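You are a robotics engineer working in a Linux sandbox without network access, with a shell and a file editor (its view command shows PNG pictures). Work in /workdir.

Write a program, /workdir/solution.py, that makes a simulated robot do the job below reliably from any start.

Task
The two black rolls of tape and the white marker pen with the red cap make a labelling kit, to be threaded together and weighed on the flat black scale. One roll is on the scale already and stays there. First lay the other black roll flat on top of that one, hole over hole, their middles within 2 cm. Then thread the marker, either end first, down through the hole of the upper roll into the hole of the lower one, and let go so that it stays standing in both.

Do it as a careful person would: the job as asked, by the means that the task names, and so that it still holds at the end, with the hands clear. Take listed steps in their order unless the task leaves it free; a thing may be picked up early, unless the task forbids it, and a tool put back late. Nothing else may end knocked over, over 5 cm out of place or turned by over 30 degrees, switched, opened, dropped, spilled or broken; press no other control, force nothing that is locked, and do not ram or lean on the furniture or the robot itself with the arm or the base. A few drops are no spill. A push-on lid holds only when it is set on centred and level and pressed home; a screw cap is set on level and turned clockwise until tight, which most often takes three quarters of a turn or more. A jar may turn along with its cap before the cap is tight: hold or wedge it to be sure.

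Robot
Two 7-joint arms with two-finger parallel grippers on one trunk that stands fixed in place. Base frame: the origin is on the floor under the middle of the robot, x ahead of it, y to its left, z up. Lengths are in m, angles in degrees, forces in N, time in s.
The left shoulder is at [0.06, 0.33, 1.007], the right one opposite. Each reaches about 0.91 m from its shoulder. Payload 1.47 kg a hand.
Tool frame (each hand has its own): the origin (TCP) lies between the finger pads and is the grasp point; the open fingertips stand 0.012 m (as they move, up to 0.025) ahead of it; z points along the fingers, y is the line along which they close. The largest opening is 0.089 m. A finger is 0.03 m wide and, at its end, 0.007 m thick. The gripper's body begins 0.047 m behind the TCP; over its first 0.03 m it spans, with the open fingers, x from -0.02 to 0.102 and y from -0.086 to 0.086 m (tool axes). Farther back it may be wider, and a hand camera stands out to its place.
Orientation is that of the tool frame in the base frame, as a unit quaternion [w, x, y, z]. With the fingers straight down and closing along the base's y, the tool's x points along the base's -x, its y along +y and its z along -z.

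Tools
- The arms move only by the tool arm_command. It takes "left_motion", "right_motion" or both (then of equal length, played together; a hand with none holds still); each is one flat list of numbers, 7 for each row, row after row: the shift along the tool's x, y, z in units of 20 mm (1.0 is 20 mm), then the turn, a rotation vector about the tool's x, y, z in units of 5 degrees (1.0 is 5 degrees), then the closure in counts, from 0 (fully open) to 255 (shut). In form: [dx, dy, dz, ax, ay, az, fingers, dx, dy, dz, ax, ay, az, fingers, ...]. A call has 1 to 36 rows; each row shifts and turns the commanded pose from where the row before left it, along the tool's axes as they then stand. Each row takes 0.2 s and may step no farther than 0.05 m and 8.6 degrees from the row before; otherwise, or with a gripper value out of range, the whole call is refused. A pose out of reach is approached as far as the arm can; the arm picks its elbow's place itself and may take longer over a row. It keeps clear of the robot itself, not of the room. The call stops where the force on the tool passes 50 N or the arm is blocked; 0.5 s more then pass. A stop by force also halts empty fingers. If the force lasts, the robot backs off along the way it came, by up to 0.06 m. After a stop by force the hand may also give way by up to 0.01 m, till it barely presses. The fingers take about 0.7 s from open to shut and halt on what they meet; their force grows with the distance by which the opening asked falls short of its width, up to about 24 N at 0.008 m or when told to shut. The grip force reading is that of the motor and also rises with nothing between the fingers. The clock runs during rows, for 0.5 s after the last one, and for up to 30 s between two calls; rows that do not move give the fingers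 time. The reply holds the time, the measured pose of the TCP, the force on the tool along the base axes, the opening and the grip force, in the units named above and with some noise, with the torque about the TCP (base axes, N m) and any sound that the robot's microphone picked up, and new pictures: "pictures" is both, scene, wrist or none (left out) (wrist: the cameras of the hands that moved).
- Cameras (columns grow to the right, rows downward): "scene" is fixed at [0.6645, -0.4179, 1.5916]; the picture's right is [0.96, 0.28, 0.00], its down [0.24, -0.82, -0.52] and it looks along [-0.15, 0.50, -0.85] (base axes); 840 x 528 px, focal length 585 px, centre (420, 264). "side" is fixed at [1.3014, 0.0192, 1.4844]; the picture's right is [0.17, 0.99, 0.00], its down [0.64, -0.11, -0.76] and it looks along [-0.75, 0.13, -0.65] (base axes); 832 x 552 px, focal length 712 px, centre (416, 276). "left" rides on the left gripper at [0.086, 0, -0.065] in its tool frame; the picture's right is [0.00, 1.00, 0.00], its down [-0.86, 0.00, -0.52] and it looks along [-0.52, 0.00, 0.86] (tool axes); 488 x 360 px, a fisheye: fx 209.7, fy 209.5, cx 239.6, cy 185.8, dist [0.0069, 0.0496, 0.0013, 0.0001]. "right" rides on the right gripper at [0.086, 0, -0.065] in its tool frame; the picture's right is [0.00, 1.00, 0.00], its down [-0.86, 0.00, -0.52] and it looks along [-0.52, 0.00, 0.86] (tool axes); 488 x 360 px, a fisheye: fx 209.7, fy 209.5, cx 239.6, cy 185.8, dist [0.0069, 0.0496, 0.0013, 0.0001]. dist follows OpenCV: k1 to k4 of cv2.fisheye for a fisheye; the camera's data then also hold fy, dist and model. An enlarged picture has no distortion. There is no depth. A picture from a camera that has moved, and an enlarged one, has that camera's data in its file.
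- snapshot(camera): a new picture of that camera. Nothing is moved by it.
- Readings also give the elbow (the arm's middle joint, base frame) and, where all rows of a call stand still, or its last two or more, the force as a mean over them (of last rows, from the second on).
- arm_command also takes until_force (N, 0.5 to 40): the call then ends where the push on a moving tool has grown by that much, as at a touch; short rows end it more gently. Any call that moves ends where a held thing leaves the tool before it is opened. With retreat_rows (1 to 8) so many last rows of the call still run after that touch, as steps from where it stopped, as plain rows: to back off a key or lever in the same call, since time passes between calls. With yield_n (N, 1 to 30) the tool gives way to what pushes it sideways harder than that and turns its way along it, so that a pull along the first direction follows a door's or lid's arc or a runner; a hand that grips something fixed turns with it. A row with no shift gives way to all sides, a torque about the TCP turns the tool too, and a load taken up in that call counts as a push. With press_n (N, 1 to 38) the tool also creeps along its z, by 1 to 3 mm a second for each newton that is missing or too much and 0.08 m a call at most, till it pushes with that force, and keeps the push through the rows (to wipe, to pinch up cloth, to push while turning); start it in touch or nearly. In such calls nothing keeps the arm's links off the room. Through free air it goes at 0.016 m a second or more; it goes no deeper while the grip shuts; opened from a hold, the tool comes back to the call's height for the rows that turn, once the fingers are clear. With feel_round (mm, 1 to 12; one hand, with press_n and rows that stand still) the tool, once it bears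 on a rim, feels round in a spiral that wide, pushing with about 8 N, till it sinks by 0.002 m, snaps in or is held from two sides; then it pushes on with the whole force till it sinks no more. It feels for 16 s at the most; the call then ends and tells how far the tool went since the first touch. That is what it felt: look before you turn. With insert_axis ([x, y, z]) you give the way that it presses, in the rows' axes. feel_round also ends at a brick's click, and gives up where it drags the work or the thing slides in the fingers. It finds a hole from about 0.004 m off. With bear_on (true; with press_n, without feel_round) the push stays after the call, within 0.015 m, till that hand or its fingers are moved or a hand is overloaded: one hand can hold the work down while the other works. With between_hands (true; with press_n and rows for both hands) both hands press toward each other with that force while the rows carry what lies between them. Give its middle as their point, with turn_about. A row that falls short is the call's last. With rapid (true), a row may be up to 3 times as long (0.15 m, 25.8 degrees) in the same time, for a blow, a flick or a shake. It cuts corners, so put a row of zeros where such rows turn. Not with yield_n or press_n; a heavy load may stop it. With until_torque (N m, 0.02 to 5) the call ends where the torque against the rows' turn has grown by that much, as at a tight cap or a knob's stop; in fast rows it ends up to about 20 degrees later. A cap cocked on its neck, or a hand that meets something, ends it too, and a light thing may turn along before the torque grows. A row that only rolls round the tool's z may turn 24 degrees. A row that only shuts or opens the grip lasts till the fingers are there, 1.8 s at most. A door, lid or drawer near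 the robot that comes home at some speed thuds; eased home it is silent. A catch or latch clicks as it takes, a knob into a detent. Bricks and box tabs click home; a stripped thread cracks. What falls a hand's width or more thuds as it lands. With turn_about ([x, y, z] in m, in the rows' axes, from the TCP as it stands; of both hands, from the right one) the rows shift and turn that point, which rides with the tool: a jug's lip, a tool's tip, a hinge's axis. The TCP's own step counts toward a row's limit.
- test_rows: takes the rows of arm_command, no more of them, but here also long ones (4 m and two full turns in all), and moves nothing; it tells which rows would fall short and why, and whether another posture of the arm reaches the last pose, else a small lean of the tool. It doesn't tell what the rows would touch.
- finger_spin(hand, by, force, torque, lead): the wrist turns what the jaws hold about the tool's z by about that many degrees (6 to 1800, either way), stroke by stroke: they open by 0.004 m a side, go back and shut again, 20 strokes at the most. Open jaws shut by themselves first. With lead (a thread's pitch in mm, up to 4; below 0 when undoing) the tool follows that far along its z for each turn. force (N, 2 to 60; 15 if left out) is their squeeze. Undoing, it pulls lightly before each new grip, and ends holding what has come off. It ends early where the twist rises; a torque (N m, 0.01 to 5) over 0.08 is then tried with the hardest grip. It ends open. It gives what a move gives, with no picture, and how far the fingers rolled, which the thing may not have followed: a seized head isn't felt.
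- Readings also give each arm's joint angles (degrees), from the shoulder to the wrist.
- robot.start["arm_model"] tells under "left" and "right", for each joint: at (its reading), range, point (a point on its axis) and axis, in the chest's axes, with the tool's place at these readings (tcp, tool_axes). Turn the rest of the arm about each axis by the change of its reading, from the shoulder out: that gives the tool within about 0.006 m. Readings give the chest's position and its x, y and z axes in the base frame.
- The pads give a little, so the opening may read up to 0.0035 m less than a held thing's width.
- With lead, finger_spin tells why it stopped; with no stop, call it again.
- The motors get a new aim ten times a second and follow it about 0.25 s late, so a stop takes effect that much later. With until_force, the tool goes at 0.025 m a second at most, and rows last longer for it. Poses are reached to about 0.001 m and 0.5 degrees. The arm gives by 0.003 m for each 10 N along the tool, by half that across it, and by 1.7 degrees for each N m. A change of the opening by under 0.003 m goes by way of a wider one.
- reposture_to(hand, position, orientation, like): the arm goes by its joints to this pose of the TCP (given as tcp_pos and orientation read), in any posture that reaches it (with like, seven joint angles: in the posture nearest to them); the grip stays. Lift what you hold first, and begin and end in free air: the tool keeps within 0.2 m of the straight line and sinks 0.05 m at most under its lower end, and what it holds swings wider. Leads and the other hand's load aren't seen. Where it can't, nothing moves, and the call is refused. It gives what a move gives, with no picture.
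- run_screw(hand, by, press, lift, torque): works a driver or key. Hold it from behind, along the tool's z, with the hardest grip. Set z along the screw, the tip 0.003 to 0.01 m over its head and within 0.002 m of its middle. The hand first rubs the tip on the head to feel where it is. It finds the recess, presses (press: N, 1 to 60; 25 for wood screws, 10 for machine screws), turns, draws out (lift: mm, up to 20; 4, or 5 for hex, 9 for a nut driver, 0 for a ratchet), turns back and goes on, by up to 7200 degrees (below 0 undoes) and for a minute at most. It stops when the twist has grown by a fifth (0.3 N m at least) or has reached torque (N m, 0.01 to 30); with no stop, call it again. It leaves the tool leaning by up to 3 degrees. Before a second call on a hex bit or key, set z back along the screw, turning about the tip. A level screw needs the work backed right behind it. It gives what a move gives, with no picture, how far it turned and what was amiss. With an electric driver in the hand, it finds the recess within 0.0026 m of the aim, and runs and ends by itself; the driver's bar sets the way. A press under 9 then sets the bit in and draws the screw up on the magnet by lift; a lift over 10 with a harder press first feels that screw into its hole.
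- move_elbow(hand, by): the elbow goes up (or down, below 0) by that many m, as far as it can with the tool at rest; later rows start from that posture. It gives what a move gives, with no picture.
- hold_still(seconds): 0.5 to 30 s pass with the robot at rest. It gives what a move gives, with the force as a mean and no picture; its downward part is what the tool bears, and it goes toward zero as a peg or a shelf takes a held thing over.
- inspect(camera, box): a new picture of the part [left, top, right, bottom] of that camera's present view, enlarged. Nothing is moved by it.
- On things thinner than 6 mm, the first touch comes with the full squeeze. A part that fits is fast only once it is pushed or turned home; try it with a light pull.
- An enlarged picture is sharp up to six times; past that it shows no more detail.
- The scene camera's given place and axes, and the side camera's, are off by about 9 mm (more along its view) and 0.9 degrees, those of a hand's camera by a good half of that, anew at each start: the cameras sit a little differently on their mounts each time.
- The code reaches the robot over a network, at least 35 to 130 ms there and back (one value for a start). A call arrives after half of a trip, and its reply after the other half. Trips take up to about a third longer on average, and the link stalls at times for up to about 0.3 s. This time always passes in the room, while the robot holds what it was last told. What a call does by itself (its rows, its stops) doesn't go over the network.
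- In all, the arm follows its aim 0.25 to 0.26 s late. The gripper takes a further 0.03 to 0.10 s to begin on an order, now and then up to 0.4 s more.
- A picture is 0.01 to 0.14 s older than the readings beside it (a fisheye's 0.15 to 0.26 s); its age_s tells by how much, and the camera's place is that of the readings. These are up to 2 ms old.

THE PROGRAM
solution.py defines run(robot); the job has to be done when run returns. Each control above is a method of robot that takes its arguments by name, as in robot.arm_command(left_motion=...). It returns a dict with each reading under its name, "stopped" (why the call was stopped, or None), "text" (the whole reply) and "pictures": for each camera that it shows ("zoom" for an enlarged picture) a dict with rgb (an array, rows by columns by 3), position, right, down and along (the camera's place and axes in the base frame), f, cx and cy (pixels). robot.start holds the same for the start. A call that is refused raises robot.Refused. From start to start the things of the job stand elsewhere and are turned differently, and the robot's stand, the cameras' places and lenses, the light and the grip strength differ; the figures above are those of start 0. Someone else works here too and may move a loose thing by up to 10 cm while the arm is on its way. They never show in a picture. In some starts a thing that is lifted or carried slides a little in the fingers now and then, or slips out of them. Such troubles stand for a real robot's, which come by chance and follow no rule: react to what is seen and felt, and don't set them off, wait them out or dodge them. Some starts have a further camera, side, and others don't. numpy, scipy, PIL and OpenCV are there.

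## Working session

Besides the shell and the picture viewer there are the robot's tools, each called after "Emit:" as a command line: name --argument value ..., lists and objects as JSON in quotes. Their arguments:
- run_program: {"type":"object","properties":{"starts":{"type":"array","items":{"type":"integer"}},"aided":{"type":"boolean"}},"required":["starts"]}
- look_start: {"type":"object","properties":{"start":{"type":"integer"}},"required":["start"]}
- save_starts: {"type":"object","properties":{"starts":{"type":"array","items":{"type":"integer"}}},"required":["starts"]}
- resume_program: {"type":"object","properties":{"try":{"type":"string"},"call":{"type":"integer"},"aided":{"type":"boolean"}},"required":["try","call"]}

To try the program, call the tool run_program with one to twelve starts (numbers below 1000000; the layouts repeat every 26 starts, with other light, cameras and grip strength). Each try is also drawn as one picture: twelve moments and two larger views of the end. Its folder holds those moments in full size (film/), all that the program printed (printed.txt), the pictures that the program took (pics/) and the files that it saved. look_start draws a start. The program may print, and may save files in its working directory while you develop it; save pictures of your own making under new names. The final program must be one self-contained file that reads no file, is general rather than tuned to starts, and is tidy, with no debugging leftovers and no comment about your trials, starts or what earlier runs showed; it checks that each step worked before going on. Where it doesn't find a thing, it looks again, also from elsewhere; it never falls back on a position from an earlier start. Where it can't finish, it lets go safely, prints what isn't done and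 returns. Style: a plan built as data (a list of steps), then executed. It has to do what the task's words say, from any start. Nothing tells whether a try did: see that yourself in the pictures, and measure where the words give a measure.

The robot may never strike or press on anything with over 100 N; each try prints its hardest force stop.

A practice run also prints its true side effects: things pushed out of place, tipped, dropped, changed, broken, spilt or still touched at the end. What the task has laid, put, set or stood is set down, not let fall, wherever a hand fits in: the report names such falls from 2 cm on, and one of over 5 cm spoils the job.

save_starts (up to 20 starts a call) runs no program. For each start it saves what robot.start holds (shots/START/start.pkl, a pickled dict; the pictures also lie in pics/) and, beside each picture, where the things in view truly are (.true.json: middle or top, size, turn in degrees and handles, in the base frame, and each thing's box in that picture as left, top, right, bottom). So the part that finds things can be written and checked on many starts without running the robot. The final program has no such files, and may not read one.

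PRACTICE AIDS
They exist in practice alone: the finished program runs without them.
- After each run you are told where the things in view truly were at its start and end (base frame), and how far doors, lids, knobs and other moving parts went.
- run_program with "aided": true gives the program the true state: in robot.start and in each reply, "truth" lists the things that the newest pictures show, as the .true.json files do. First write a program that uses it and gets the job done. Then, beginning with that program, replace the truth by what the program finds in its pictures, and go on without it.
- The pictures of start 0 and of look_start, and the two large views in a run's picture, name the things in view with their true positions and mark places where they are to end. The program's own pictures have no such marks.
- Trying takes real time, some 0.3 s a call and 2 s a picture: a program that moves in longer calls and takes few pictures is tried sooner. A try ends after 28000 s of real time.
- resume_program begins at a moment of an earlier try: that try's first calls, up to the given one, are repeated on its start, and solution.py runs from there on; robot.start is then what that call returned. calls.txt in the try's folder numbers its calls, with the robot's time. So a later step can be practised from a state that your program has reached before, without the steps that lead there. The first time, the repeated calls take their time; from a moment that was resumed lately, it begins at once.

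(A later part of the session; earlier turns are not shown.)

```bash
cd /workdir && cat src/a_head.py src/f_job.py
```

```text
"""Stack the loose tape roll on the one on the scale, then stand the marker in both holes.

The fixed cameras tell roughly where things lie. Each hand camera is calibrated on a roll's
cardboard core and then measures the things closely, on the bench and in the fingers.
"""
from collections import Counter
from contextlib import suppress
from dataclasses import dataclass, replace
from functools import partial
from itertools import chain, islice, product
from typing import Callable

import cv2
import numpy as np
from scipy.optimize import least_squares
from scipy.spatial.transform import Rotation

UP = np.array([0.0, 0.0, 1.0])

# The things (m).
ROLL_RADIUS, ROLL_HEIGHT, CORE_RADIUS = 0.031, 0.019, 0.0204
PEN_HALF, PEN_RADIUS, CAP_RADIUS = 0.0675, 0.00838, 0.0088
CAP_EDGE, BAND_EDGE, PLUG_EDGE = -0.0206, -0.0178, 0.0597  # from the middle, away from the cap
SCALE_HEIGHT, SCALE_RADIUS = 0.018, 0.16
BENCH_GUESS = 0.72  # only serves the first look, which measures the height

# The hand, in its tool frame (m).
MAX_OPENING, FINGER_HALF = 0.089, 0.015
CAMERA_AT = np.array([0.086, 0.0, -0.065])
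CAMERA_ALONG = np.array([-0.5175, 0.0, 0.8557])

TRAVEL_HEIGHT, OVER_PEN_HEIGHT = 0.11, 0.18  # above the bench, before and after the marker stands
SHOULDER_ROOM = 0.42  # until the bench has been seen, the hands go no farther out to the right than this
EDGE_MARGIN = 0.14  # a load is carried this far inside the bench's front edge where possible
FOLDED_ELBOW = np.radians(141)  # bent more than this, the arm is too near itself to change its posture
PEN_PROOF = 17.0  # edge evidence needed to believe in a fitted marker
RELAY_COST = 5.0  # above this cost of delivery, a thing is first set down within better reach


class Setback(Exception):
    """An attempt at a step went wrong; the step may look again and start over."""


class NoWay(Setback):
    """The arm has no safe way to a pose."""


class Lost(Setback):
    """A thing is not where it was last seen."""


class Slipped(Setback):
    """The held thing left the fingers above a known place."""

    def __init__(self, place):
        super().__init__("it slipped out of the fingers")
        self.place = place


# ---------------------------------------------------------------------------- geometry

def unit(v):
    return v / np.linalg.norm(v, axis=-1, keepdims=True)


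def turn(vector):
    return Rotation.from_rotvec(vector).as_matrix()


def angle_between(a, b):
    return float(np.degrees(np.arccos(np.clip(unit(a) @ unit(b), -1, 1))))


def flat_distance(a, b):
    return float(np.hypot(a[0] - b[0], a[1] - b[1]))


def heading(azimuth):
    return np.array([np.cos(np.radians(azimuth)), np.sin(np.radians(azimuth)), 0.0])


def azimuth_of(v):
    return float(np.degrees(np.arctan2(v[1], v[0])))


def across(axis):
    """Two unit vectors square to the axis and to each other."""
    first = unit(np.cross(axis, np.eye(3)[np.abs(axis).argmin()]))
    return first, np.cross(axis, first)


def circle(axis, count):
    first, second = across(axis)
    angles = np.linspace(0, 2 * np.pi, count, endpoint=False)[:, None]
    return np.cos(angles) * first + np.sin(angles) * second


def swing(a, b):
    """The smallest rotation that takes direction a to direction b."""
    axis = np.cross(a, b)
    return turn(axis / (np.linalg.norm(axis) + 1e-12) * np.radians(angle_between(a, b)))


def aim(azimuth, tilt):
    """Tool axes: camera toward the azimuth, fingers tilted that way from straight down."""
    cos, sin = np.cos(np.radians(tilt)), np.sin(np.radians(tilt))
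    x, z = cos * heading(azimuth) + sin * UP, sin * heading(azimuth) - cos * UP
    return np.column_stack([x, np.cross(z, x), z])


@dataclass
class Pose:
    """Place and axes of a tool or a camera in the base frame."""
    at: np.ndarray
    axes: np.ndarray

    def moved(self, shift):
        return Pose(self.at + shift, self.axes)

    def outward(self, points):
        return self.at + points @ self.axes.T

    def inward(self, points):
        return (points - self.at) @ self.axes

    def towards(self, other, part):
        step = Rotation.from_matrix(self.axes.T @ other.axes).as_rotvec()
        return Pose(self.at + part * (other.at - self.at), self.axes @ turn(part * step))

    def gap(self, other):
        """Distance (m) and angle (degrees) to another pose."""
        angle = Rotation.from_matrix(self.axes.T @ other.axes).magnitude()
        return float(np.linalg.norm(other.at - self.at)), float(np.degrees(angle))


@dataclass
class Thing:
    """A roll (middle of its top face, axis) or the marker (middle, axis away from the cap)."""
    at: np.ndarray
    axis: np.ndarray
    score: float = 0.0

    def seen_from(self, pose):
        return Thing(pose.inward(self.at), self.axis @ pose.axes, self.score)

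    def carried_by(self, pose):
        return Thing(pose.outward(self.at), pose.axes @ self.axis, self.score)


# ---------------------------------------------------------------------------- grasps

@dataclass
class Grasp:
    """A way to take a thing: fingers tilted toward an azimuth, at a height above its underside."""
    arm: Arm
    azimuth: float
    tilt: float
    opening: float
    height: float
    end: float = 0.0  # marker only: +1 if the plug will point down, -1 if the cap will
    offset: float = 0.0  # marker only: from its middle toward the end that will point up
    relay: bool = False  # this arm cannot deliver it, and will set it down within better reach

    @property
    def kind(self):
        return "pen" if self.end else "roll"

    def on_roll(self, roll):
        axes = aim(self.azimuth, self.tilt)
        behind = min(FINGER_HALF, 0.003 / np.tan(np.radians(self.tilt) + 1e-6))
        corner = (self.height - ROLL_HEIGHT) * UP - behind * heading(self.azimuth)
        lean = swing(UP, roll.axis)
        return Pose(roll.at + lean @ (corner - axes @ [-FINGER_HALF, 0, fingertip(2 * ROLL_RADIUS)]), lean @ axes)

    def on_pen(self, pen):
        way = self.end * pen.axis
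        axes = aim(azimuth_of(way), self.tilt + np.degrees(np.arcsin(way[2])))
        corner = pen.at - self.offset * way + (self.height - CAP_RADIUS) * np.cross(axes[:, 1], way)
        return Pose(corner - axes @ [-FINGER_HALF, 0, fingertip(2 * PEN_RADIUS)], axes)

    def on(self, thing):
        return self.on_pen(thing) if self.end else self.on_roll(thing)

    def resembles(self, other):
        return ((self.arm, self.height, self.end, self.offset) == (other.arm, other.height, other.end, other.offset)
                and abs(self.tilt - other.tilt) < 8
                and angle_between(heading(self.azimuth), heading(other.azimuth)) < 12)


def holding(load, at, axis, axes):
    """The tool pose, turned least from the given axes, that gives the load this place and axis."""
    axes = swing(axes @ load.axis, axis) @ axes
    return Pose(at - axes @ load.at, axes)


def pen_upright(load, grasp, tip, azimuth):
    """The tool pose that stands the held marker on a point, the camera on the azimuth's side."""
    return holding(load, tip + PEN_HALF * UP, -grasp.end * UP, aim(azimuth, grasp.tilt - 90))


def roll_level(load, grasp, top, azimuth):
    return holding(load, top, UP, aim(azimuth, grasp.tilt))


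# ---------------------------------------------------------------------------- looking

class Eyes:
    """Finds and measures the things, and keeps the room up to date."""

    def __init__(self, robot, room, arms):
        self.robot, self.room, self.arms = robot, room, arms
        self.fixed = [name for name in ("scene", "side") if name in robot.start["pictures"]]

    def clear_way(self, arm):
        for other in self.arms:
            if other is not arm:
                other.park()

    def fixed_views(self):
        return [View(self.robot.snapshot(camera=name)["pictures"][name]) for name in self.fixed]

    def wider_views(self):
        """Sets of pictures for a search, at ever more effort."""
        yield self.fixed_views()
        self.clear_way(None)
        yield self.fixed_views()
        for arm in self.arms:
            for x, y in ((0.5, 0.25), (0.68, 0.25), (0.68, 0.05), (0.5, 0.05)):
                self.clear_way(arm)
                self.look_at(arm, np.array([x, y * np.sign(arm.chain.shoulder[1]), self.room.bench]), 0.3)
                yield [arm.snapshot()]

    def find_all(self):
        """Place the three things roughly; the roll on the scale is the one with dark around it."""
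        room, rolls, pens, shades = self.room, [], [], []
        if room.base is None:
            first = [View(picture) for picture in self.robot.start["pictures"].values()]
        else:
            self.clear_way(None)
            first = self.fixed_views()
        for views in chain([first], self.wider_views()):
            for view in views:
                pens += find_pens(view, room.grid(PEN_RADIUS))
                for roll in find_rolls(view, room.grid(ROLL_HEIGHT + SCALE_HEIGHT / 2)):
                    rings = roll.at + circle(UP, 36)[None] * np.array([0.026, 0.055, 0.07])[:, None, None]
                    light = lightness(view.sample(rings))
                    rolls.append(roll)
                    shades.append(np.quantile(light[1:], 0.35) - np.median(light[0]))
            votes = [Thing(roll.at, UP, sum(other.score for other in rolls if flat_distance(other.at, roll.at) < 0.06)
                           + roll.score) for roll in rolls]
            pair = distinct(votes, 0.08)[:2]
            if len(pair) == 2 and pens:
                room.base, room.roll = sorted(pair, key=lambda thing: np.mean(
                    [shade for roll, shade in zip(rolls, shades) if flat_distance(roll.at, thing.at) < 0.06]))
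                room.base.at[2] = room.bench + SCALE_HEIGHT + ROLL_HEIGHT
                room.roll.at[2] = room.bench + ROLL_HEIGHT
                room.pen = distinct(pens, 0.05)[0]
                room.sow_seeds()
                for view in first:
                    room.add(view, doubt=0.025)
                return
        raise Setback("the rolls and the marker were not all found")

    def look_at(self, arm, point, height=0.25, unlike=()):
        """Bring the camera above a point, turned differently from the poses in unlike."""
        bearing, poses, costs = arm.bearing(point), [], []
        level = self.room.bench + height + self.room.headroom - TRAVEL_HEIGHT
        for back, twist, tilt in product((0, 0.04, 0.1, 0.18, 0.28), range(-75, 76, 25), (5, 20, 32, 45)):
            axes = aim(bearing + twist, tilt)
            camera = np.append(point[:2], level) - back * heading(bearing)
            if angle_between(point - camera, axes @ CAMERA_ALONG) < 36:
                poses.append(Pose(camera - axes @ CAMERA_AT, axes))
                variety = min([poses[-1].gap(other)[1] for other in unlike] + [50])
                costs.append(12 * back + (abs(tilt - 20) + abs(twist) / 2) / 60 + (50 - variety) / 6)
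        costs += arm.postures([[pose] for pose in poses], tries=8)[1][:, 0]
        costs += self.room.risk(poses, hand_points(MAX_OPENING) * 1.05)
        arm.rise(min(0.0, height - 0.24))
        if arm.opening != MAX_OPENING:
            arm.grip(MAX_OPENING)
        for index in np.argsort(costs)[:4]:
            with suppress(NoWay):
                return arm.travel(poses[index])
        raise Setback(f"the {arm.name} camera cannot get a view")

    def rolls_in(self, view, centre, reach):
        """Measured rolls near a point, be they on the bench, on the scale or on one another."""
        xs, ys = (np.arange(middle - reach, middle + reach, 0.0015) for middle in centre[:2])
        levels = self.room.bench + ROLL_HEIGHT + np.array([0, SCALE_HEIGHT, SCALE_HEIGHT + ROLL_HEIGHT])
        rough = [roll for level in levels for roll in find_rolls(view, level_grid(level, xs, ys))]
        rolls = distinct([roll for roll in (fit_roll(view, guess) for guess in rough or [Thing(centre, UP)])
                          if roll], 0.01)
        for roll in rolls:
            if angle_between(roll.axis, UP) < 9:
                roll.axis = UP
        return sorted(rolls, key=lambda roll: np.linalg.norm(roll.at - centre))

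    def roll_near(self, arm, place, reach):
        rolls = self.rolls_in(arm.zoom(place, reach + ROLL_RADIUS), place, reach + ROLL_RADIUS)
        return rolls[0] if rolls and flat_distance(rolls[0].at, place) < reach else None

    def is_base(self, roll):
        offset = roll.at - self.room.base.at
        return np.hypot(*offset[:2]) < 0.03 and abs(offset[2]) < 0.009

    def base_near(self, arm):
        """The roll on the scale, sought where it was and then farther around, or None."""
        place = self.room.base.at
        for reach in (0.06, 0.15):
            for roll in self.rolls_in(arm.zoom(place, reach), place, reach):
                if abs(roll.at[2] - place[2]) < 0.009:
                    return roll
        return None

    def calibrate(self, arm, place):
        """Find the hand camera's mounting error from four sides of a roll; gives that roll's place."""
        pictures, cores, poses = [], [], []
        for height, reach in ((0.3, 0.13), (0.21, 0.05), (0.21, 0.05), (0.21, 0.05)):
            self.look_at(arm, place, height, poses)
            view = arm.zoom(place, reach)
            rolls = self.rolls_in(view, place, reach)
            if not rolls:
                raise Lost("a roll is not where it was")
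            place = rolls[0].at
            poses.append(arm.pose)
            pictures.append(view.picture)
            cores.append(view.pose.inward(place))
        mount, place, disagreement = solve_mount(pictures, cores)
        if disagreement > 0.003:
            raise Setback("the roll moved while the camera was calibrated on it")
        arm.mount, arm.calibrated = mount, True
        self.room.add(View(pictures[0], mount))
        return place

    def loose_rolls(self, view, centre, reach):
        return [roll for roll in self.rolls_in(view, centre, reach) if not self.is_base(roll)]

    def pens_in(self, view, centre, reach, hidden):
        """Measured markers that lie near a point, on the bench or on the scale."""
        xs, ys = (np.arange(middle - reach, middle + reach, 0.002) for middle in centre[:2])
        levels = self.room.bench + CAP_RADIUS + np.array([0, SCALE_HEIGHT])
        rough = distinct([pen for level in levels for pen in find_pens(view, level_grid(level, xs, ys))], 0.05)
        pens = [fit_pen(view, guess, [0.004, 0.002, 0.01, 0.03, 0.12], hidden) for guess in rough]
        return [self.resting(pen, view) for pen in pens if pen.score > PEN_PROOF]

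    def resting(self, pen, view):
        """A marker measured as nearly level with the bench or the scale is taken to lie on it."""
        for level in self.room.bench + CAP_RADIUS + np.array([0, SCALE_HEIGHT]):
            rays = pen.at + np.outer([-PEN_HALF, PEN_HALF], pen.axis) - view.pose.at
            if np.abs(view.pose.at[2] + rays[:, 2] - level).max() < 0.008:
                ends = view.pose.at + rays * (level - view.pose.at[2]) / rays[:, 2:]
                return Thing(ends.mean(axis=0), unit(ends[1] - ends[0]), pen.score)
        return pen

    def search(self, kind):
        """Find the loose roll or the marker anew, roughly."""
        room = self.room
        for views in self.wider_views():
            if kind == "pen":
                found = [pen for view in views for pen in find_pens(view, room.grid(PEN_RADIUS))]
            else:
                found = [roll for view in views for roll in find_rolls(view, room.grid(ROLL_HEIGHT))
                         if flat_distance(roll.at, room.base.at) > 0.06]
            for thing in distinct(found, 0.06):
                yield thing

    def study(self, arm, kind):
        """Measure the loose roll or the marker from above, and the bench around it."""
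        room = self.room
        for guess in chain([getattr(room, kind)], self.search(kind)):
            for _ in range(2):
                self.clear_way(arm)
                self.look_at(arm, guess.at)
                view = arm.zoom(guess.at, 0.17)
                found = (self.pens_in(view, guess.at, 0.2, arm.hides) if kind == "pen"
                         else self.loose_rolls(view, guess.at, 0.2))
                if not found:
                    break
                centred, guess = flat_distance(found[0].at, guess.at) < 0.05, found[0]
                setattr(room, kind, guess)
                if kind == "pen":
                    room.headroom = TRAVEL_HEIGHT
                if centred:
                    room.add(view, wanted=pen_hull(guess) if kind == "pen" else roll_points(guess))
                    room.add(arm.snapshot(), doubt=0.003)
                    return guess
        raise Setback(f"the {kind} is nowhere to be seen")

    def held_roll(self, arm):
        """Measure anew how the roll sits in the fingers."""
        guess = arm.load.carried_by(arm.pose)
        view = arm.zoom(guess.at, 0.055)
        first, second = across(guess.axis)
        steps = np.arange(-0.06, 0.06, 0.001)
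        grid = guess.at + steps[:, None, None] * first + steps[None, :, None] * second
        for rough in find_rolls(view, grid, guess.axis) + [guess]:
            roll = fit_roll(view, rough)
            if roll and abs(arm.pose.inward(roll.at)[1]) < 0.006 and np.linalg.norm(roll.at - guess.at) < 0.025:
                return arm.carry(roll, roll_points(roll))
        raise Setback("the roll is not seen in the fingers")

    def standing_pen(self, arm, floor, end):
        """The marker as it stands or leans in the rolls above a point on the scale, or None."""
        view = arm.zoom(floor + PEN_HALF * UP, 0.095)

        def hidden(points):
            return arm.hides(points) | (points[..., 2] < floor[2] + 2 * ROLL_HEIGHT + 0.004)

        guesses = [Thing(floor + ROLL_HEIGHT * UP + (PEN_HALF - ROLL_HEIGHT) * lean, -end * lean)
                   for lean in (UP, *unit(UP + 0.38 * circle(UP, 8)))]
        pen = max((fit_pen(view, guess, [0.002, 0.005, 0.005, 0.1, 0.1], hidden) for guess in guesses),
                  key=lambda pen: pen.score)
        return pen if pen.score > PEN_PROOF else None

    def held_pen(self, arm):
        """Measure anew how the marker sits in the fingers."""
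        guess = arm.load.carried_by(arm.pose)
        view = arm.zoom(guess.at, 0.085)
        pens = [fit_pen(view, guess, spread, arm.hides) for spread in
                ([0.003, 0.001, 0.003, 0.015, 0.06], [0.012, 0.001, 0.008, 0.015, 0.25])]
        pen = max(pens, key=lambda pen: pen.score)
        if pen.score < PEN_PROOF:
            raise Setback("the marker is not seen in the fingers")
        return arm.carry(pen, pen_hull(pen))
```

```bash
cd /workdir && cat src/g_job.py
```

```text
# ---------------------------------------------------------------------------- the job

class Job:
    """The steps of the job, and what tells that each one is done."""

    def __init__(self, robot):
        self.robot, self.room = robot, Room()
        self.arms = [Arm(robot, name, self.room) for name in ("right", "left")]
        self.eyes = Eyes(robot, self.room, self.arms)
        self.located = self.base_measured = self.roll_measured = False
        self.grasp, self.spoilt = None, []

    # What is known to be done.

    def things_found(self):
        return self.located

    def base_known(self):
        return self.base_measured

    def rolls_stacked(self):
        if not self.roll_measured:
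            return False
        roll, base = self.room.roll, self.room.base
        return (flat_distance(roll.at, base.at) < 0.004 and abs(roll.at[2] - base.at[2] - ROLL_HEIGHT) < 0.004
                and angle_between(roll.axis, UP) < 9)

    def pen_threaded(self):
        if not self.rolls_stacked():
            return False
        pen, base = self.room.pen, self.room.base
        foot = pen.at - np.sign(pen.axis[2]) * PEN_HALF * pen.axis
        return abs(pen.axis[2]) > 0.75 and flat_distance(foot, base.at) < 0.02 and foot[2] < base.at[2] - 0.006

    def hands_clear(self):
        return all(arm.parked for arm in self.arms)

    # The steps.

    def find_things(self):
        self.eyes.find_all()
        self.located = True

    def measure_base(self):
        room = self.room
        arm = self.nearest_arm(room.base)
        self.eyes.clear_way(arm)
        try:
            place = self.eyes.calibrate(arm, room.base.at)
            if flat_distance(place, room.roll.at) < flat_distance(place, room.base.at):
                raise Lost("only the loose roll is in sight")
        except Lost:
            self.located = False
            raise
        room.base = Thing(place, UP)
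        lift = room.base.at[2] - ROLL_HEIGHT - SCALE_HEIGHT - room.bench
        room.bench += lift
        room.roll.at[2] += lift
        room.pen.at[2] += lift
        self.base_measured = True

    def stack_rolls(self):
        self.roll_measured = False
        grasp = self.pick_up("roll", self.choose_roll_grasp)
        if grasp.relay:
            self.set_aside(grasp)
        else:
            self.lay_roll(grasp)

    def thread_pen(self):
        grasp = self.pick_up("pen", self.choose_pen_grasp)
        if grasp.relay:
            self.set_aside(grasp)
        else:
            self.insert_pen(grasp)

    def clear_hands(self):
        self.eyes.clear_way(None)

    # Choosing a grasp.

    def nearest_arm(self, thing):
        return min(self.arms, key=lambda arm: flat_distance(arm.chain.shoulder, thing.at))

    def laying_course(self, load, grasp, azimuth, height=0.018):
        """Poses for the held roll: short of the lower one and to see it, above it, and on it."""
        laid = roll_level(load, grasp, self.room.base.at + ROLL_HEIGHT * UP, azimuth)
        return [laid.moved(height * UP - (0.07 + 0.35 * height) * heading(azimuth)),
                laid.moved(0.018 * UP), laid.moved(-0.004 * UP)]

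    def threading_course(self, load, grasp, azimuth):
        """Poses for the held marker: above the holes, in them, and with the open hand drawn back."""
        stood = pen_upright(load, grasp, self.room.base.at - ROLL_HEIGHT * UP, azimuth)
        return [stood.moved((2 * ROLL_HEIGHT + 0.03) * UP), stood.moved(-0.004 * UP),
                stood.moved(0.07 * heading(azimuth))]

    def threading_options(self, arm, load, grasp):
        """Azimuths for threading the marker, and their costs."""
        azimuths = arm.bearing(self.room.base.at) + 180 + np.arange(-100, 101, 20)
        courses = [self.threading_course(load, grasp, azimuth) for azimuth in azimuths]
        risks = [self.room.risk(poses, hand_points(MAX_OPENING), self.room.pen) for poses in list(zip(*courses))[1:]]
        return azimuths, arm.postures(courses, tries=20)[1][:, 0] + np.maximum(*risks)

    def best_grasp(self, thing, grasps, costs, current):
        """The grasp of least cost, counting in the room, the posture and earlier failures."""
        costs = np.array(costs, float)
        costs += [4.0 * sum(map(grasp.resembles, self.spoilt)) + (current not in (None, grasp.arm)) for grasp in grasps]
        for key in {(grasp.arm, grasp.opening) for grasp in grasps}:
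            chosen = [index for index, grasp in enumerate(grasps) if (grasp.arm, grasp.opening) == key]
            poses = [grasps[index].on(thing) for index in chosen]
            costs[chosen] += self.room.risk(poses, hand_points(key[1]), thing)
            costs[chosen] += key[0].postures([[pose.moved(0.11 * UP), pose] for pose in poses], tries=10)[1][:, 0]
        if not np.isfinite(costs).any():
            raise Setback("no grasp is within reach")
        return grasps[costs.argmin()]

    def choose_roll_grasp(self, current):
        roll, grasps, costs = self.room.roll, [], []
        twists = np.arange(-110, 111, 10)
        for arm, tilt in product(self.arms, (0, 15, 28, 38, 47)):
            if flat_distance(arm.chain.shoulder, roll.at) > 0.76 + tilt / 350:
                continue
            sample = Grasp(arm, 0.0, tilt, 0.075, 0.002)
            load = roll.seen_from(sample.on(roll))
            azimuths = arm.bearing(self.room.base.at) + twists[1::2]
            laying = arm.postures([self.laying_course(load, sample, azimuth) for azimuth in azimuths], tries=8)[1][:, 0]
            for twist, (opening, height, extra) in product(twists, ((0.076, 0.002, 0.0), (0.069, 0.006, 0.7))):
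                delivery = np.min(laying + np.abs(twists[1::2] - twist) / 120)
                grasps.append(Grasp(arm, arm.bearing(roll.at) + twist, tilt, opening, height,
                                    relay=delivery > RELAY_COST))
                costs.append(min(delivery, RELAY_COST) + extra + abs(tilt - 15) / 50 + abs(twist) / 200
                             + 10 * abs(grasps[-1].on(roll).axes[2, 1]))
        return self.best_grasp(roll, grasps, costs, current)

    def choose_pen_grasp(self, current):
        pen, grasps, costs = self.room.pen, [], []
        for arm, tilt, offset in product(self.arms, (0, 20, 35, 45, 53), (0.009, 0.038)):
            sample, delivery = Grasp(arm, 0.0, tilt, 0.04, 0.0015, 1.0, offset), np.inf
            if tilt > 30:
                delivery = self.threading_options(arm, pen.seen_from(sample.on(pen)), sample)[1].min()
            for end, (opening, extra) in product((1.0, -1.0), ((0.042, 0.0), (0.028, 0.5))):
                grasps.append(replace(sample, azimuth=azimuth_of(end * pen.axis), opening=opening, end=end,
                                      relay=delivery > RELAY_COST))
                costs.append(min(delivery, RELAY_COST) + extra + abs(tilt - 45) / 40 + 70 * offset)
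        return self.best_grasp(pen, grasps, costs, current)

    # Taking a thing.

    def pick_up(self, kind, choose):
        """Measure the thing with the hand that is to take it, take it and lift it a little."""
        room, eyes, arm = self.room, self.eyes, None
        try:
            best = choose(None).arm
        except Setback:
            best = self.nearest_arm(getattr(room, kind))
        for _ in self.arms:
            arm = best
            if not arm.calibrated:
                self.calibrate(arm)
            thing = eyes.study(arm, kind)
            grasp = choose(arm)
            best = grasp.arm
            if best is arm:
                break
        else:
            raise Setback(f"the {kind} keeps changing its place")
        pose = grasp.on(thing)
        self.grasp = grasp
        self.spoilt.append(grasp)
        arm.travel(pose.moved(0.11 * UP), pose)
        arm.opening = grasp.opening
        arm.slide(pose.moved(0.032 * UP))
        self.spoilt.pop()
        again = self.second_look(arm, kind, thing)
        if again is None or np.linalg.norm(again.at - thing.at) > 0.008:
            raise Setback(f"the {kind} has been moved")
        setattr(room, kind, again)
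        self.spoilt.append(grasp)
        self.close_on(grasp, again, pen_hull(again) if kind == "pen" else roll_points(again))
        self.spoilt.pop()
        arm.slide(arm.goal.moved(0.008 * UP), arm.goal.moved(0.025 * UP), step=0.008)
        return grasp

    def calibrate(self, arm):
        self.eyes.clear_way(arm)
        try:
            self.eyes.calibrate(arm, self.room.roll.at)
        except Lost:
            self.room.roll = next(self.eyes.search("roll"), self.room.roll)
            raise

    def second_look(self, arm, kind, thing):
        """The thing as seen from just above it, or None if it has gone from there."""
        if kind == "roll":
            return self.eyes.roll_near(arm, thing.at, 0.025)
        view = arm.zoom(thing.at, 0.085)
        pen = fit_pen(view, thing, [0.003, 0.002, 0.002, 0.03, 0.03], arm.hides)
        return self.eyes.resting(pen, view) if pen.score > PEN_PROOF else None

    def close_on(self, grasp, thing, outline):
        arm, pose = grasp.arm, grasp.on(thing)
        arm.line_up(pose.moved(0.028 * UP))
        touched = arm.lower(0.028, step=0.003)
        above = arm.pose.at[2] - pose.at[2]
        if touched and above > 0.004:
            raise Setback("the fingers met something on the way down")
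        if touched or above > 0.001:
            arm.follow([arm.goal.moved((0.0015 if touched else -above) * UP)])
        arm.grip(0.0)
        size = 2 * (PEN_RADIUS if grasp.end else ROLL_RADIUS)
        if not size - 0.005 < arm.width < size + 0.005:
            arm.grip(grasp.opening)
            raise Setback("the fingers did not close on it")
        arm.load_width = arm.width
        arm.carry(thing, outline)

    # Putting a thing down.

    def carry_along(self, arm, courses, costs, wanted):
        """Carry the load to the start of the cheapest course that the arm can follow; gives its index."""
        costs, paths = np.array(costs, float), []
        for index, course in enumerate(courses):
            lifted = arm.goal.moved(max(0.0, course[0].at[2] - arm.goal.at[2]) * UP)
            paths.append([lifted] + course)
            between = [lifted.towards(course[0], part) for part in np.linspace(0, 1, 16)]
            costs[index] += self.room.risk(between, arm.shape, wanted).max() + lifted.gap(course[0])[1] / 150
        order = [index for index in np.argsort(costs) if np.isfinite(costs[index])]
        for index in order[:12]:
            if arm.can_follow(paths[index]):
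                arm.slide(*paths[index][:2], step=0.018)
                return index
        arm.rise()
        for index in order[:4]:
            with suppress(NoWay):
                arm.travel(courses[index][0].moved(0.05 * UP), *courses[index])
                arm.slide(courses[index][0])
                return index
        raise NoWay("the load cannot be carried there")

    def bring_roll(self, grasp):
        """Carry the roll up to the lower one and measure that anew; gives the hand's azimuth."""
        room, eyes, arm = self.room, self.eyes, grasp.arm
        for _ in range(3):
            eyes.held_roll(arm)
            options = list(product(arm.bearing(room.base.at) + np.arange(-100, 101, 20), (0.018, 0.05, 0.085)))
            courses = [self.laying_course(arm.load, grasp, *option) for option in options]
            costs = arm.postures(courses)[1][:, 0] + [10 * height for _, height in options]
            azimuth = options[self.carry_along(arm, courses, costs, room.roll)][0]
            base = eyes.base_near(arm)
            if base is None:
                break
            shift, room.base = flat_distance(base.at, room.base.at), Thing(base.at, UP)
            if shift < 0.02:
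                return azimuth
        self.base_measured = False
        raise Setback("the roll on the scale is not where it was")

    def lay_roll(self, grasp):
        room, eyes, arm = self.room, self.eyes, grasp.arm
        for _ in range(4):
            azimuth = self.bring_roll(grasp)
            top = room.base.at + ROLL_HEIGHT * UP
            arm.slide(roll_level(arm.load, grasp, top + 0.014 * UP, azimuth), step=0.015)
            eyes.held_roll(arm)
            arm.line_up(roll_level(arm.load, grasp, top + 0.008 * UP, azimuth))
            touched = arm.lower(0.018, step=0.0015)
            roll = eyes.held_roll(arm)
            if touched and flat_distance(roll.at, top) < 0.003 and abs(roll.at[2] - top[2]) < 0.004:
                break
            arm.slide(arm.goal.moved(0.025 * UP), step=0.008)
        else:
            raise Setback("the roll would not settle on the other one")
        room.roll = roll
        self.let_go(arm)
        arm.rise()
        self.check_stack(arm)

    def check_stack(self, arm):
        roll = self.eyes.roll_near(arm, self.room.base.at + ROLL_HEIGHT * UP, 0.04)
        self.roll_measured = roll is not None and not self.eyes.is_base(roll)
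        if self.roll_measured:
            self.room.roll = roll

    def insert_pen(self, grasp):
        arm = grasp.arm
        azimuth = self.bring_pen(grasp)
        with suppress(Slipped):
            self.lower_pen(grasp, azimuth)
        self.room.headroom = OVER_PEN_HEIGHT
        self.let_go(arm)
        arm.rest(1.0)
        arm.slide(arm.goal.moved(0.07 * heading(azimuth)), step=0.008)
        self.check_pen(grasp)

    def bring_pen(self, grasp):
        """Carry the marker, upright, to above the rolls; gives the hand's azimuth."""
        room, arm = self.room, grasp.arm
        inside = arm.goal.moved([np.clip(room.front + EDGE_MARGIN - arm.goal.at[0], 0.0, 0.12), 0.0, 0.02])
        way = [arm.goal.towards(inside, part) for part in np.linspace(0.2, 1, 5)]
        if room.risk(way, arm.shape, room.pen).max() < 1.5 and arm.can_follow([inside]):
            arm.slide(inside, step=0.018)
        arm.rise(0.02)
        self.eyes.held_pen(arm)
        azimuths, costs = self.threading_options(arm, arm.load, grasp)
        for azimuth in azimuths[np.argsort(costs)][:min(4, np.isfinite(costs).sum())]:
            course = self.threading_course(arm.load, grasp, azimuth)
            with suppress(NoWay):
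                arm.travel(course[0].moved(0.015 * UP), *course)
                if arm.can_follow(course):
                    return azimuth
        raise NoWay("the marker cannot be brought over the rolls")

    def lower_pen(self, grasp, azimuth):
        """Lower the marker through the holes until it bears on the scale."""
        arm = grasp.arm
        for _ in range(4):
            self.aim_pen(grasp, azimuth)
            touched = arm.lower(2 * ROLL_HEIGHT + 0.022)
            if touched and arm.load.carried_by(arm.pose).at[2] - PEN_HALF < self.floor[2] + 0.007:
                return
            arm.slide(arm.goal.moved((self.over_holes(grasp, azimuth, 0.03).at[2] - arm.goal.at[2]) * UP), step=0.01)
        self.roll_measured = False
        raise Setback("the marker would not go into the holes")

    @property
    def floor(self):
        """The point on the scale below the middle of both holes."""
        roll, base = self.room.roll, self.room.base
        return np.append((roll.at[:2] + base.at[:2]) / 2, base.at[2] - ROLL_HEIGHT)

    def over_holes(self, grasp, azimuth, height):
        return pen_upright(grasp.arm.load, grasp, self.floor + (2 * ROLL_HEIGHT + height) * UP, azimuth)

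    def aim_pen(self, grasp, azimuth):
        """Measure the marker and the upper roll until they keep still, and bring the tip just above the holes."""
        arm = grasp.arm
        for _ in range(4):
            before = arm.load
            self.eyes.held_pen(arm)
            self.check_stack(arm)
            if not self.rolls_stacked():
                raise Setback("the rolls are no longer hole over hole")
            if np.linalg.norm(arm.load.at - before.at) < 0.003 and angle_between(arm.load.axis, before.axis) < 4:
                break
            arm.slide(self.over_holes(grasp, azimuth, 0.028), step=0.01)
        arm.line_up(self.over_holes(grasp, azimuth, 0.012))

    def check_pen(self, grasp):
        """See from beside the rolls, and if need be from higher up, whether the marker stands in them."""
        arm, floor = grasp.arm, self.floor
        pen = self.eyes.standing_pen(arm, floor, grasp.end)
        arm.rise()
        pen = pen or self.eyes.standing_pen(arm, floor, grasp.end)
        self.room.pen = pen or Thing(floor, heading(0))

    def let_go(self, arm):
        """Open slowly, so that what is let go of keeps its place."""
        width = arm.width
        arm.drop_load()
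        arm.grip(width + 0.006, min(width + 0.02, MAX_OPENING), MAX_OPENING if width < 0.04 else width + 0.02)

    def set_aside(self, grasp):
        """Lay the held thing down on a free spot or, if there is no way to one, right below the hand."""
        room, arm = self.room, grasp.arm
        with suppress(NoWay):
            self.carry_along(arm, *self.free_spots(grasp), getattr(room, grasp.kind))
        arm.lower(arm.goal.outward(arm.shape)[:, 2].min() - room.bench + 0.015, step=0.0025)
        setattr(room, grasp.kind, arm.load.carried_by(arm.pose))
        self.let_go(arm)
        arm.rise()

    def free_spots(self, grasp):
        """Courses to bare bench that the arm nearest to the scale reaches well, and their costs."""
        room, arm, held = self.room, grasp.arm, getattr(self.room, grasp.kind)
        height, room_needed = (CAP_RADIUS, 0.1) if grasp.end else (ROLL_HEIGHT, 0.075)
        taker = self.nearest_arm(room.base)
        spots = room.grid(0.0)[::10, ::10]
        free = np.minimum(room.seen_free(spots), room.from_things(spots, held))
        reach, own = (np.linalg.norm(spots[..., :2] - one.chain.shoulder[:2], axis=-1) for one in (taker, arm))
        costs = (80 * np.maximum(0, room_needed - free) + 25 * np.maximum(0, reach - 0.64)
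                 + 15 * np.maximum(0, own - 0.68) + 2 * np.linalg.norm(spots - arm.pose.at, axis=-1)
                 + 99 * (np.linalg.norm(spots - room.base.at, axis=-1) < SCALE_RADIUS + 0.03))
        courses, extras = [], []
        for row, column in peaks(-costs.astype(np.float32), -np.inf, 4, window=3):
            spot = spots[row, column] + height * UP
            for azimuth in arm.bearing(spot) + np.arange(-100, 101, 20):
                axis = grasp.end * heading(azimuth) if grasp.end else UP
                laid = holding(arm.load, spot, axis, aim(azimuth, grasp.tilt))
                courses.append([laid.moved(0.05 * UP), laid.moved(0.012 * UP), laid.moved(-0.004 * UP)])
                awkward = 2 * abs(np.cross(axis, heading(taker.bearing(spot)))[2])
                extras.append(costs[row, column] + awkward + room.risk([laid], hand_points(0.08), held)[0])
        return courses, arm.postures(courses)[1][:, 0] + extras

    def recover(self, trouble):
        """After a setback, lay down what is held and lift the empty hands off the bench."""
        for arm in self.arms:
            if isinstance(trouble, Slipped) and arm is self.grasp.arm:
                place = np.append(trouble.place[:2], self.room.bench + PEN_RADIUS)
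                setattr(self.room, self.grasp.kind, Thing(place, heading(0) if self.grasp.end else UP))
                arm.rest(1.5)
            if arm.load is not None:
                self.set_aside(self.grasp)
            arm.rise()


@dataclass(frozen=True)
class Step:
    name: str
    act: Callable
    done: Callable
    tries: int


PLAN = [
    Step("find the two rolls and the marker", Job.find_things, Job.things_found, 4),
    Step("measure the roll on the scale", Job.measure_base, Job.base_known, 6),
    Step("lay the loose roll on it, hole over hole", Job.stack_rolls, Job.rolls_stacked, 16),
    Step("thread the marker through both rolls", Job.thread_pen, Job.pen_threaded, 16),
    Step("move the hands clear", Job.clear_hands, Job.hands_clear, 3),
]


def attempt(job, step):
    """Try a step once; after a setback, get the hands empty and off the bench again."""
    print(f"Step: {step.name}")
    action = step.act
    for _ in range(4):
        try:
            return action(job)
        except (Setback, job.robot.Refused) as trouble:
            print(f"  Setback: {trouble}")
            action = partial(Job.recover, trouble=trouble)


def run(robot):
    """Work on the first step of the plan that does not hold, until all of them hold."""
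    job, tries = Job(robot), Counter()
    while (left := [step for step in PLAN if not step.done(job)]) and tries[left[0]] < left[0].tries:
        tries[left[0]] += 1
        attempt(job, left[0])
    if left:
        attempt(job, PLAN[-1])
        print("Not done: " + "; ".join(step.name for step in PLAN if not step.done(job)))
    else:
        print("Done: the marker stands in both rolls on the scale.")
```

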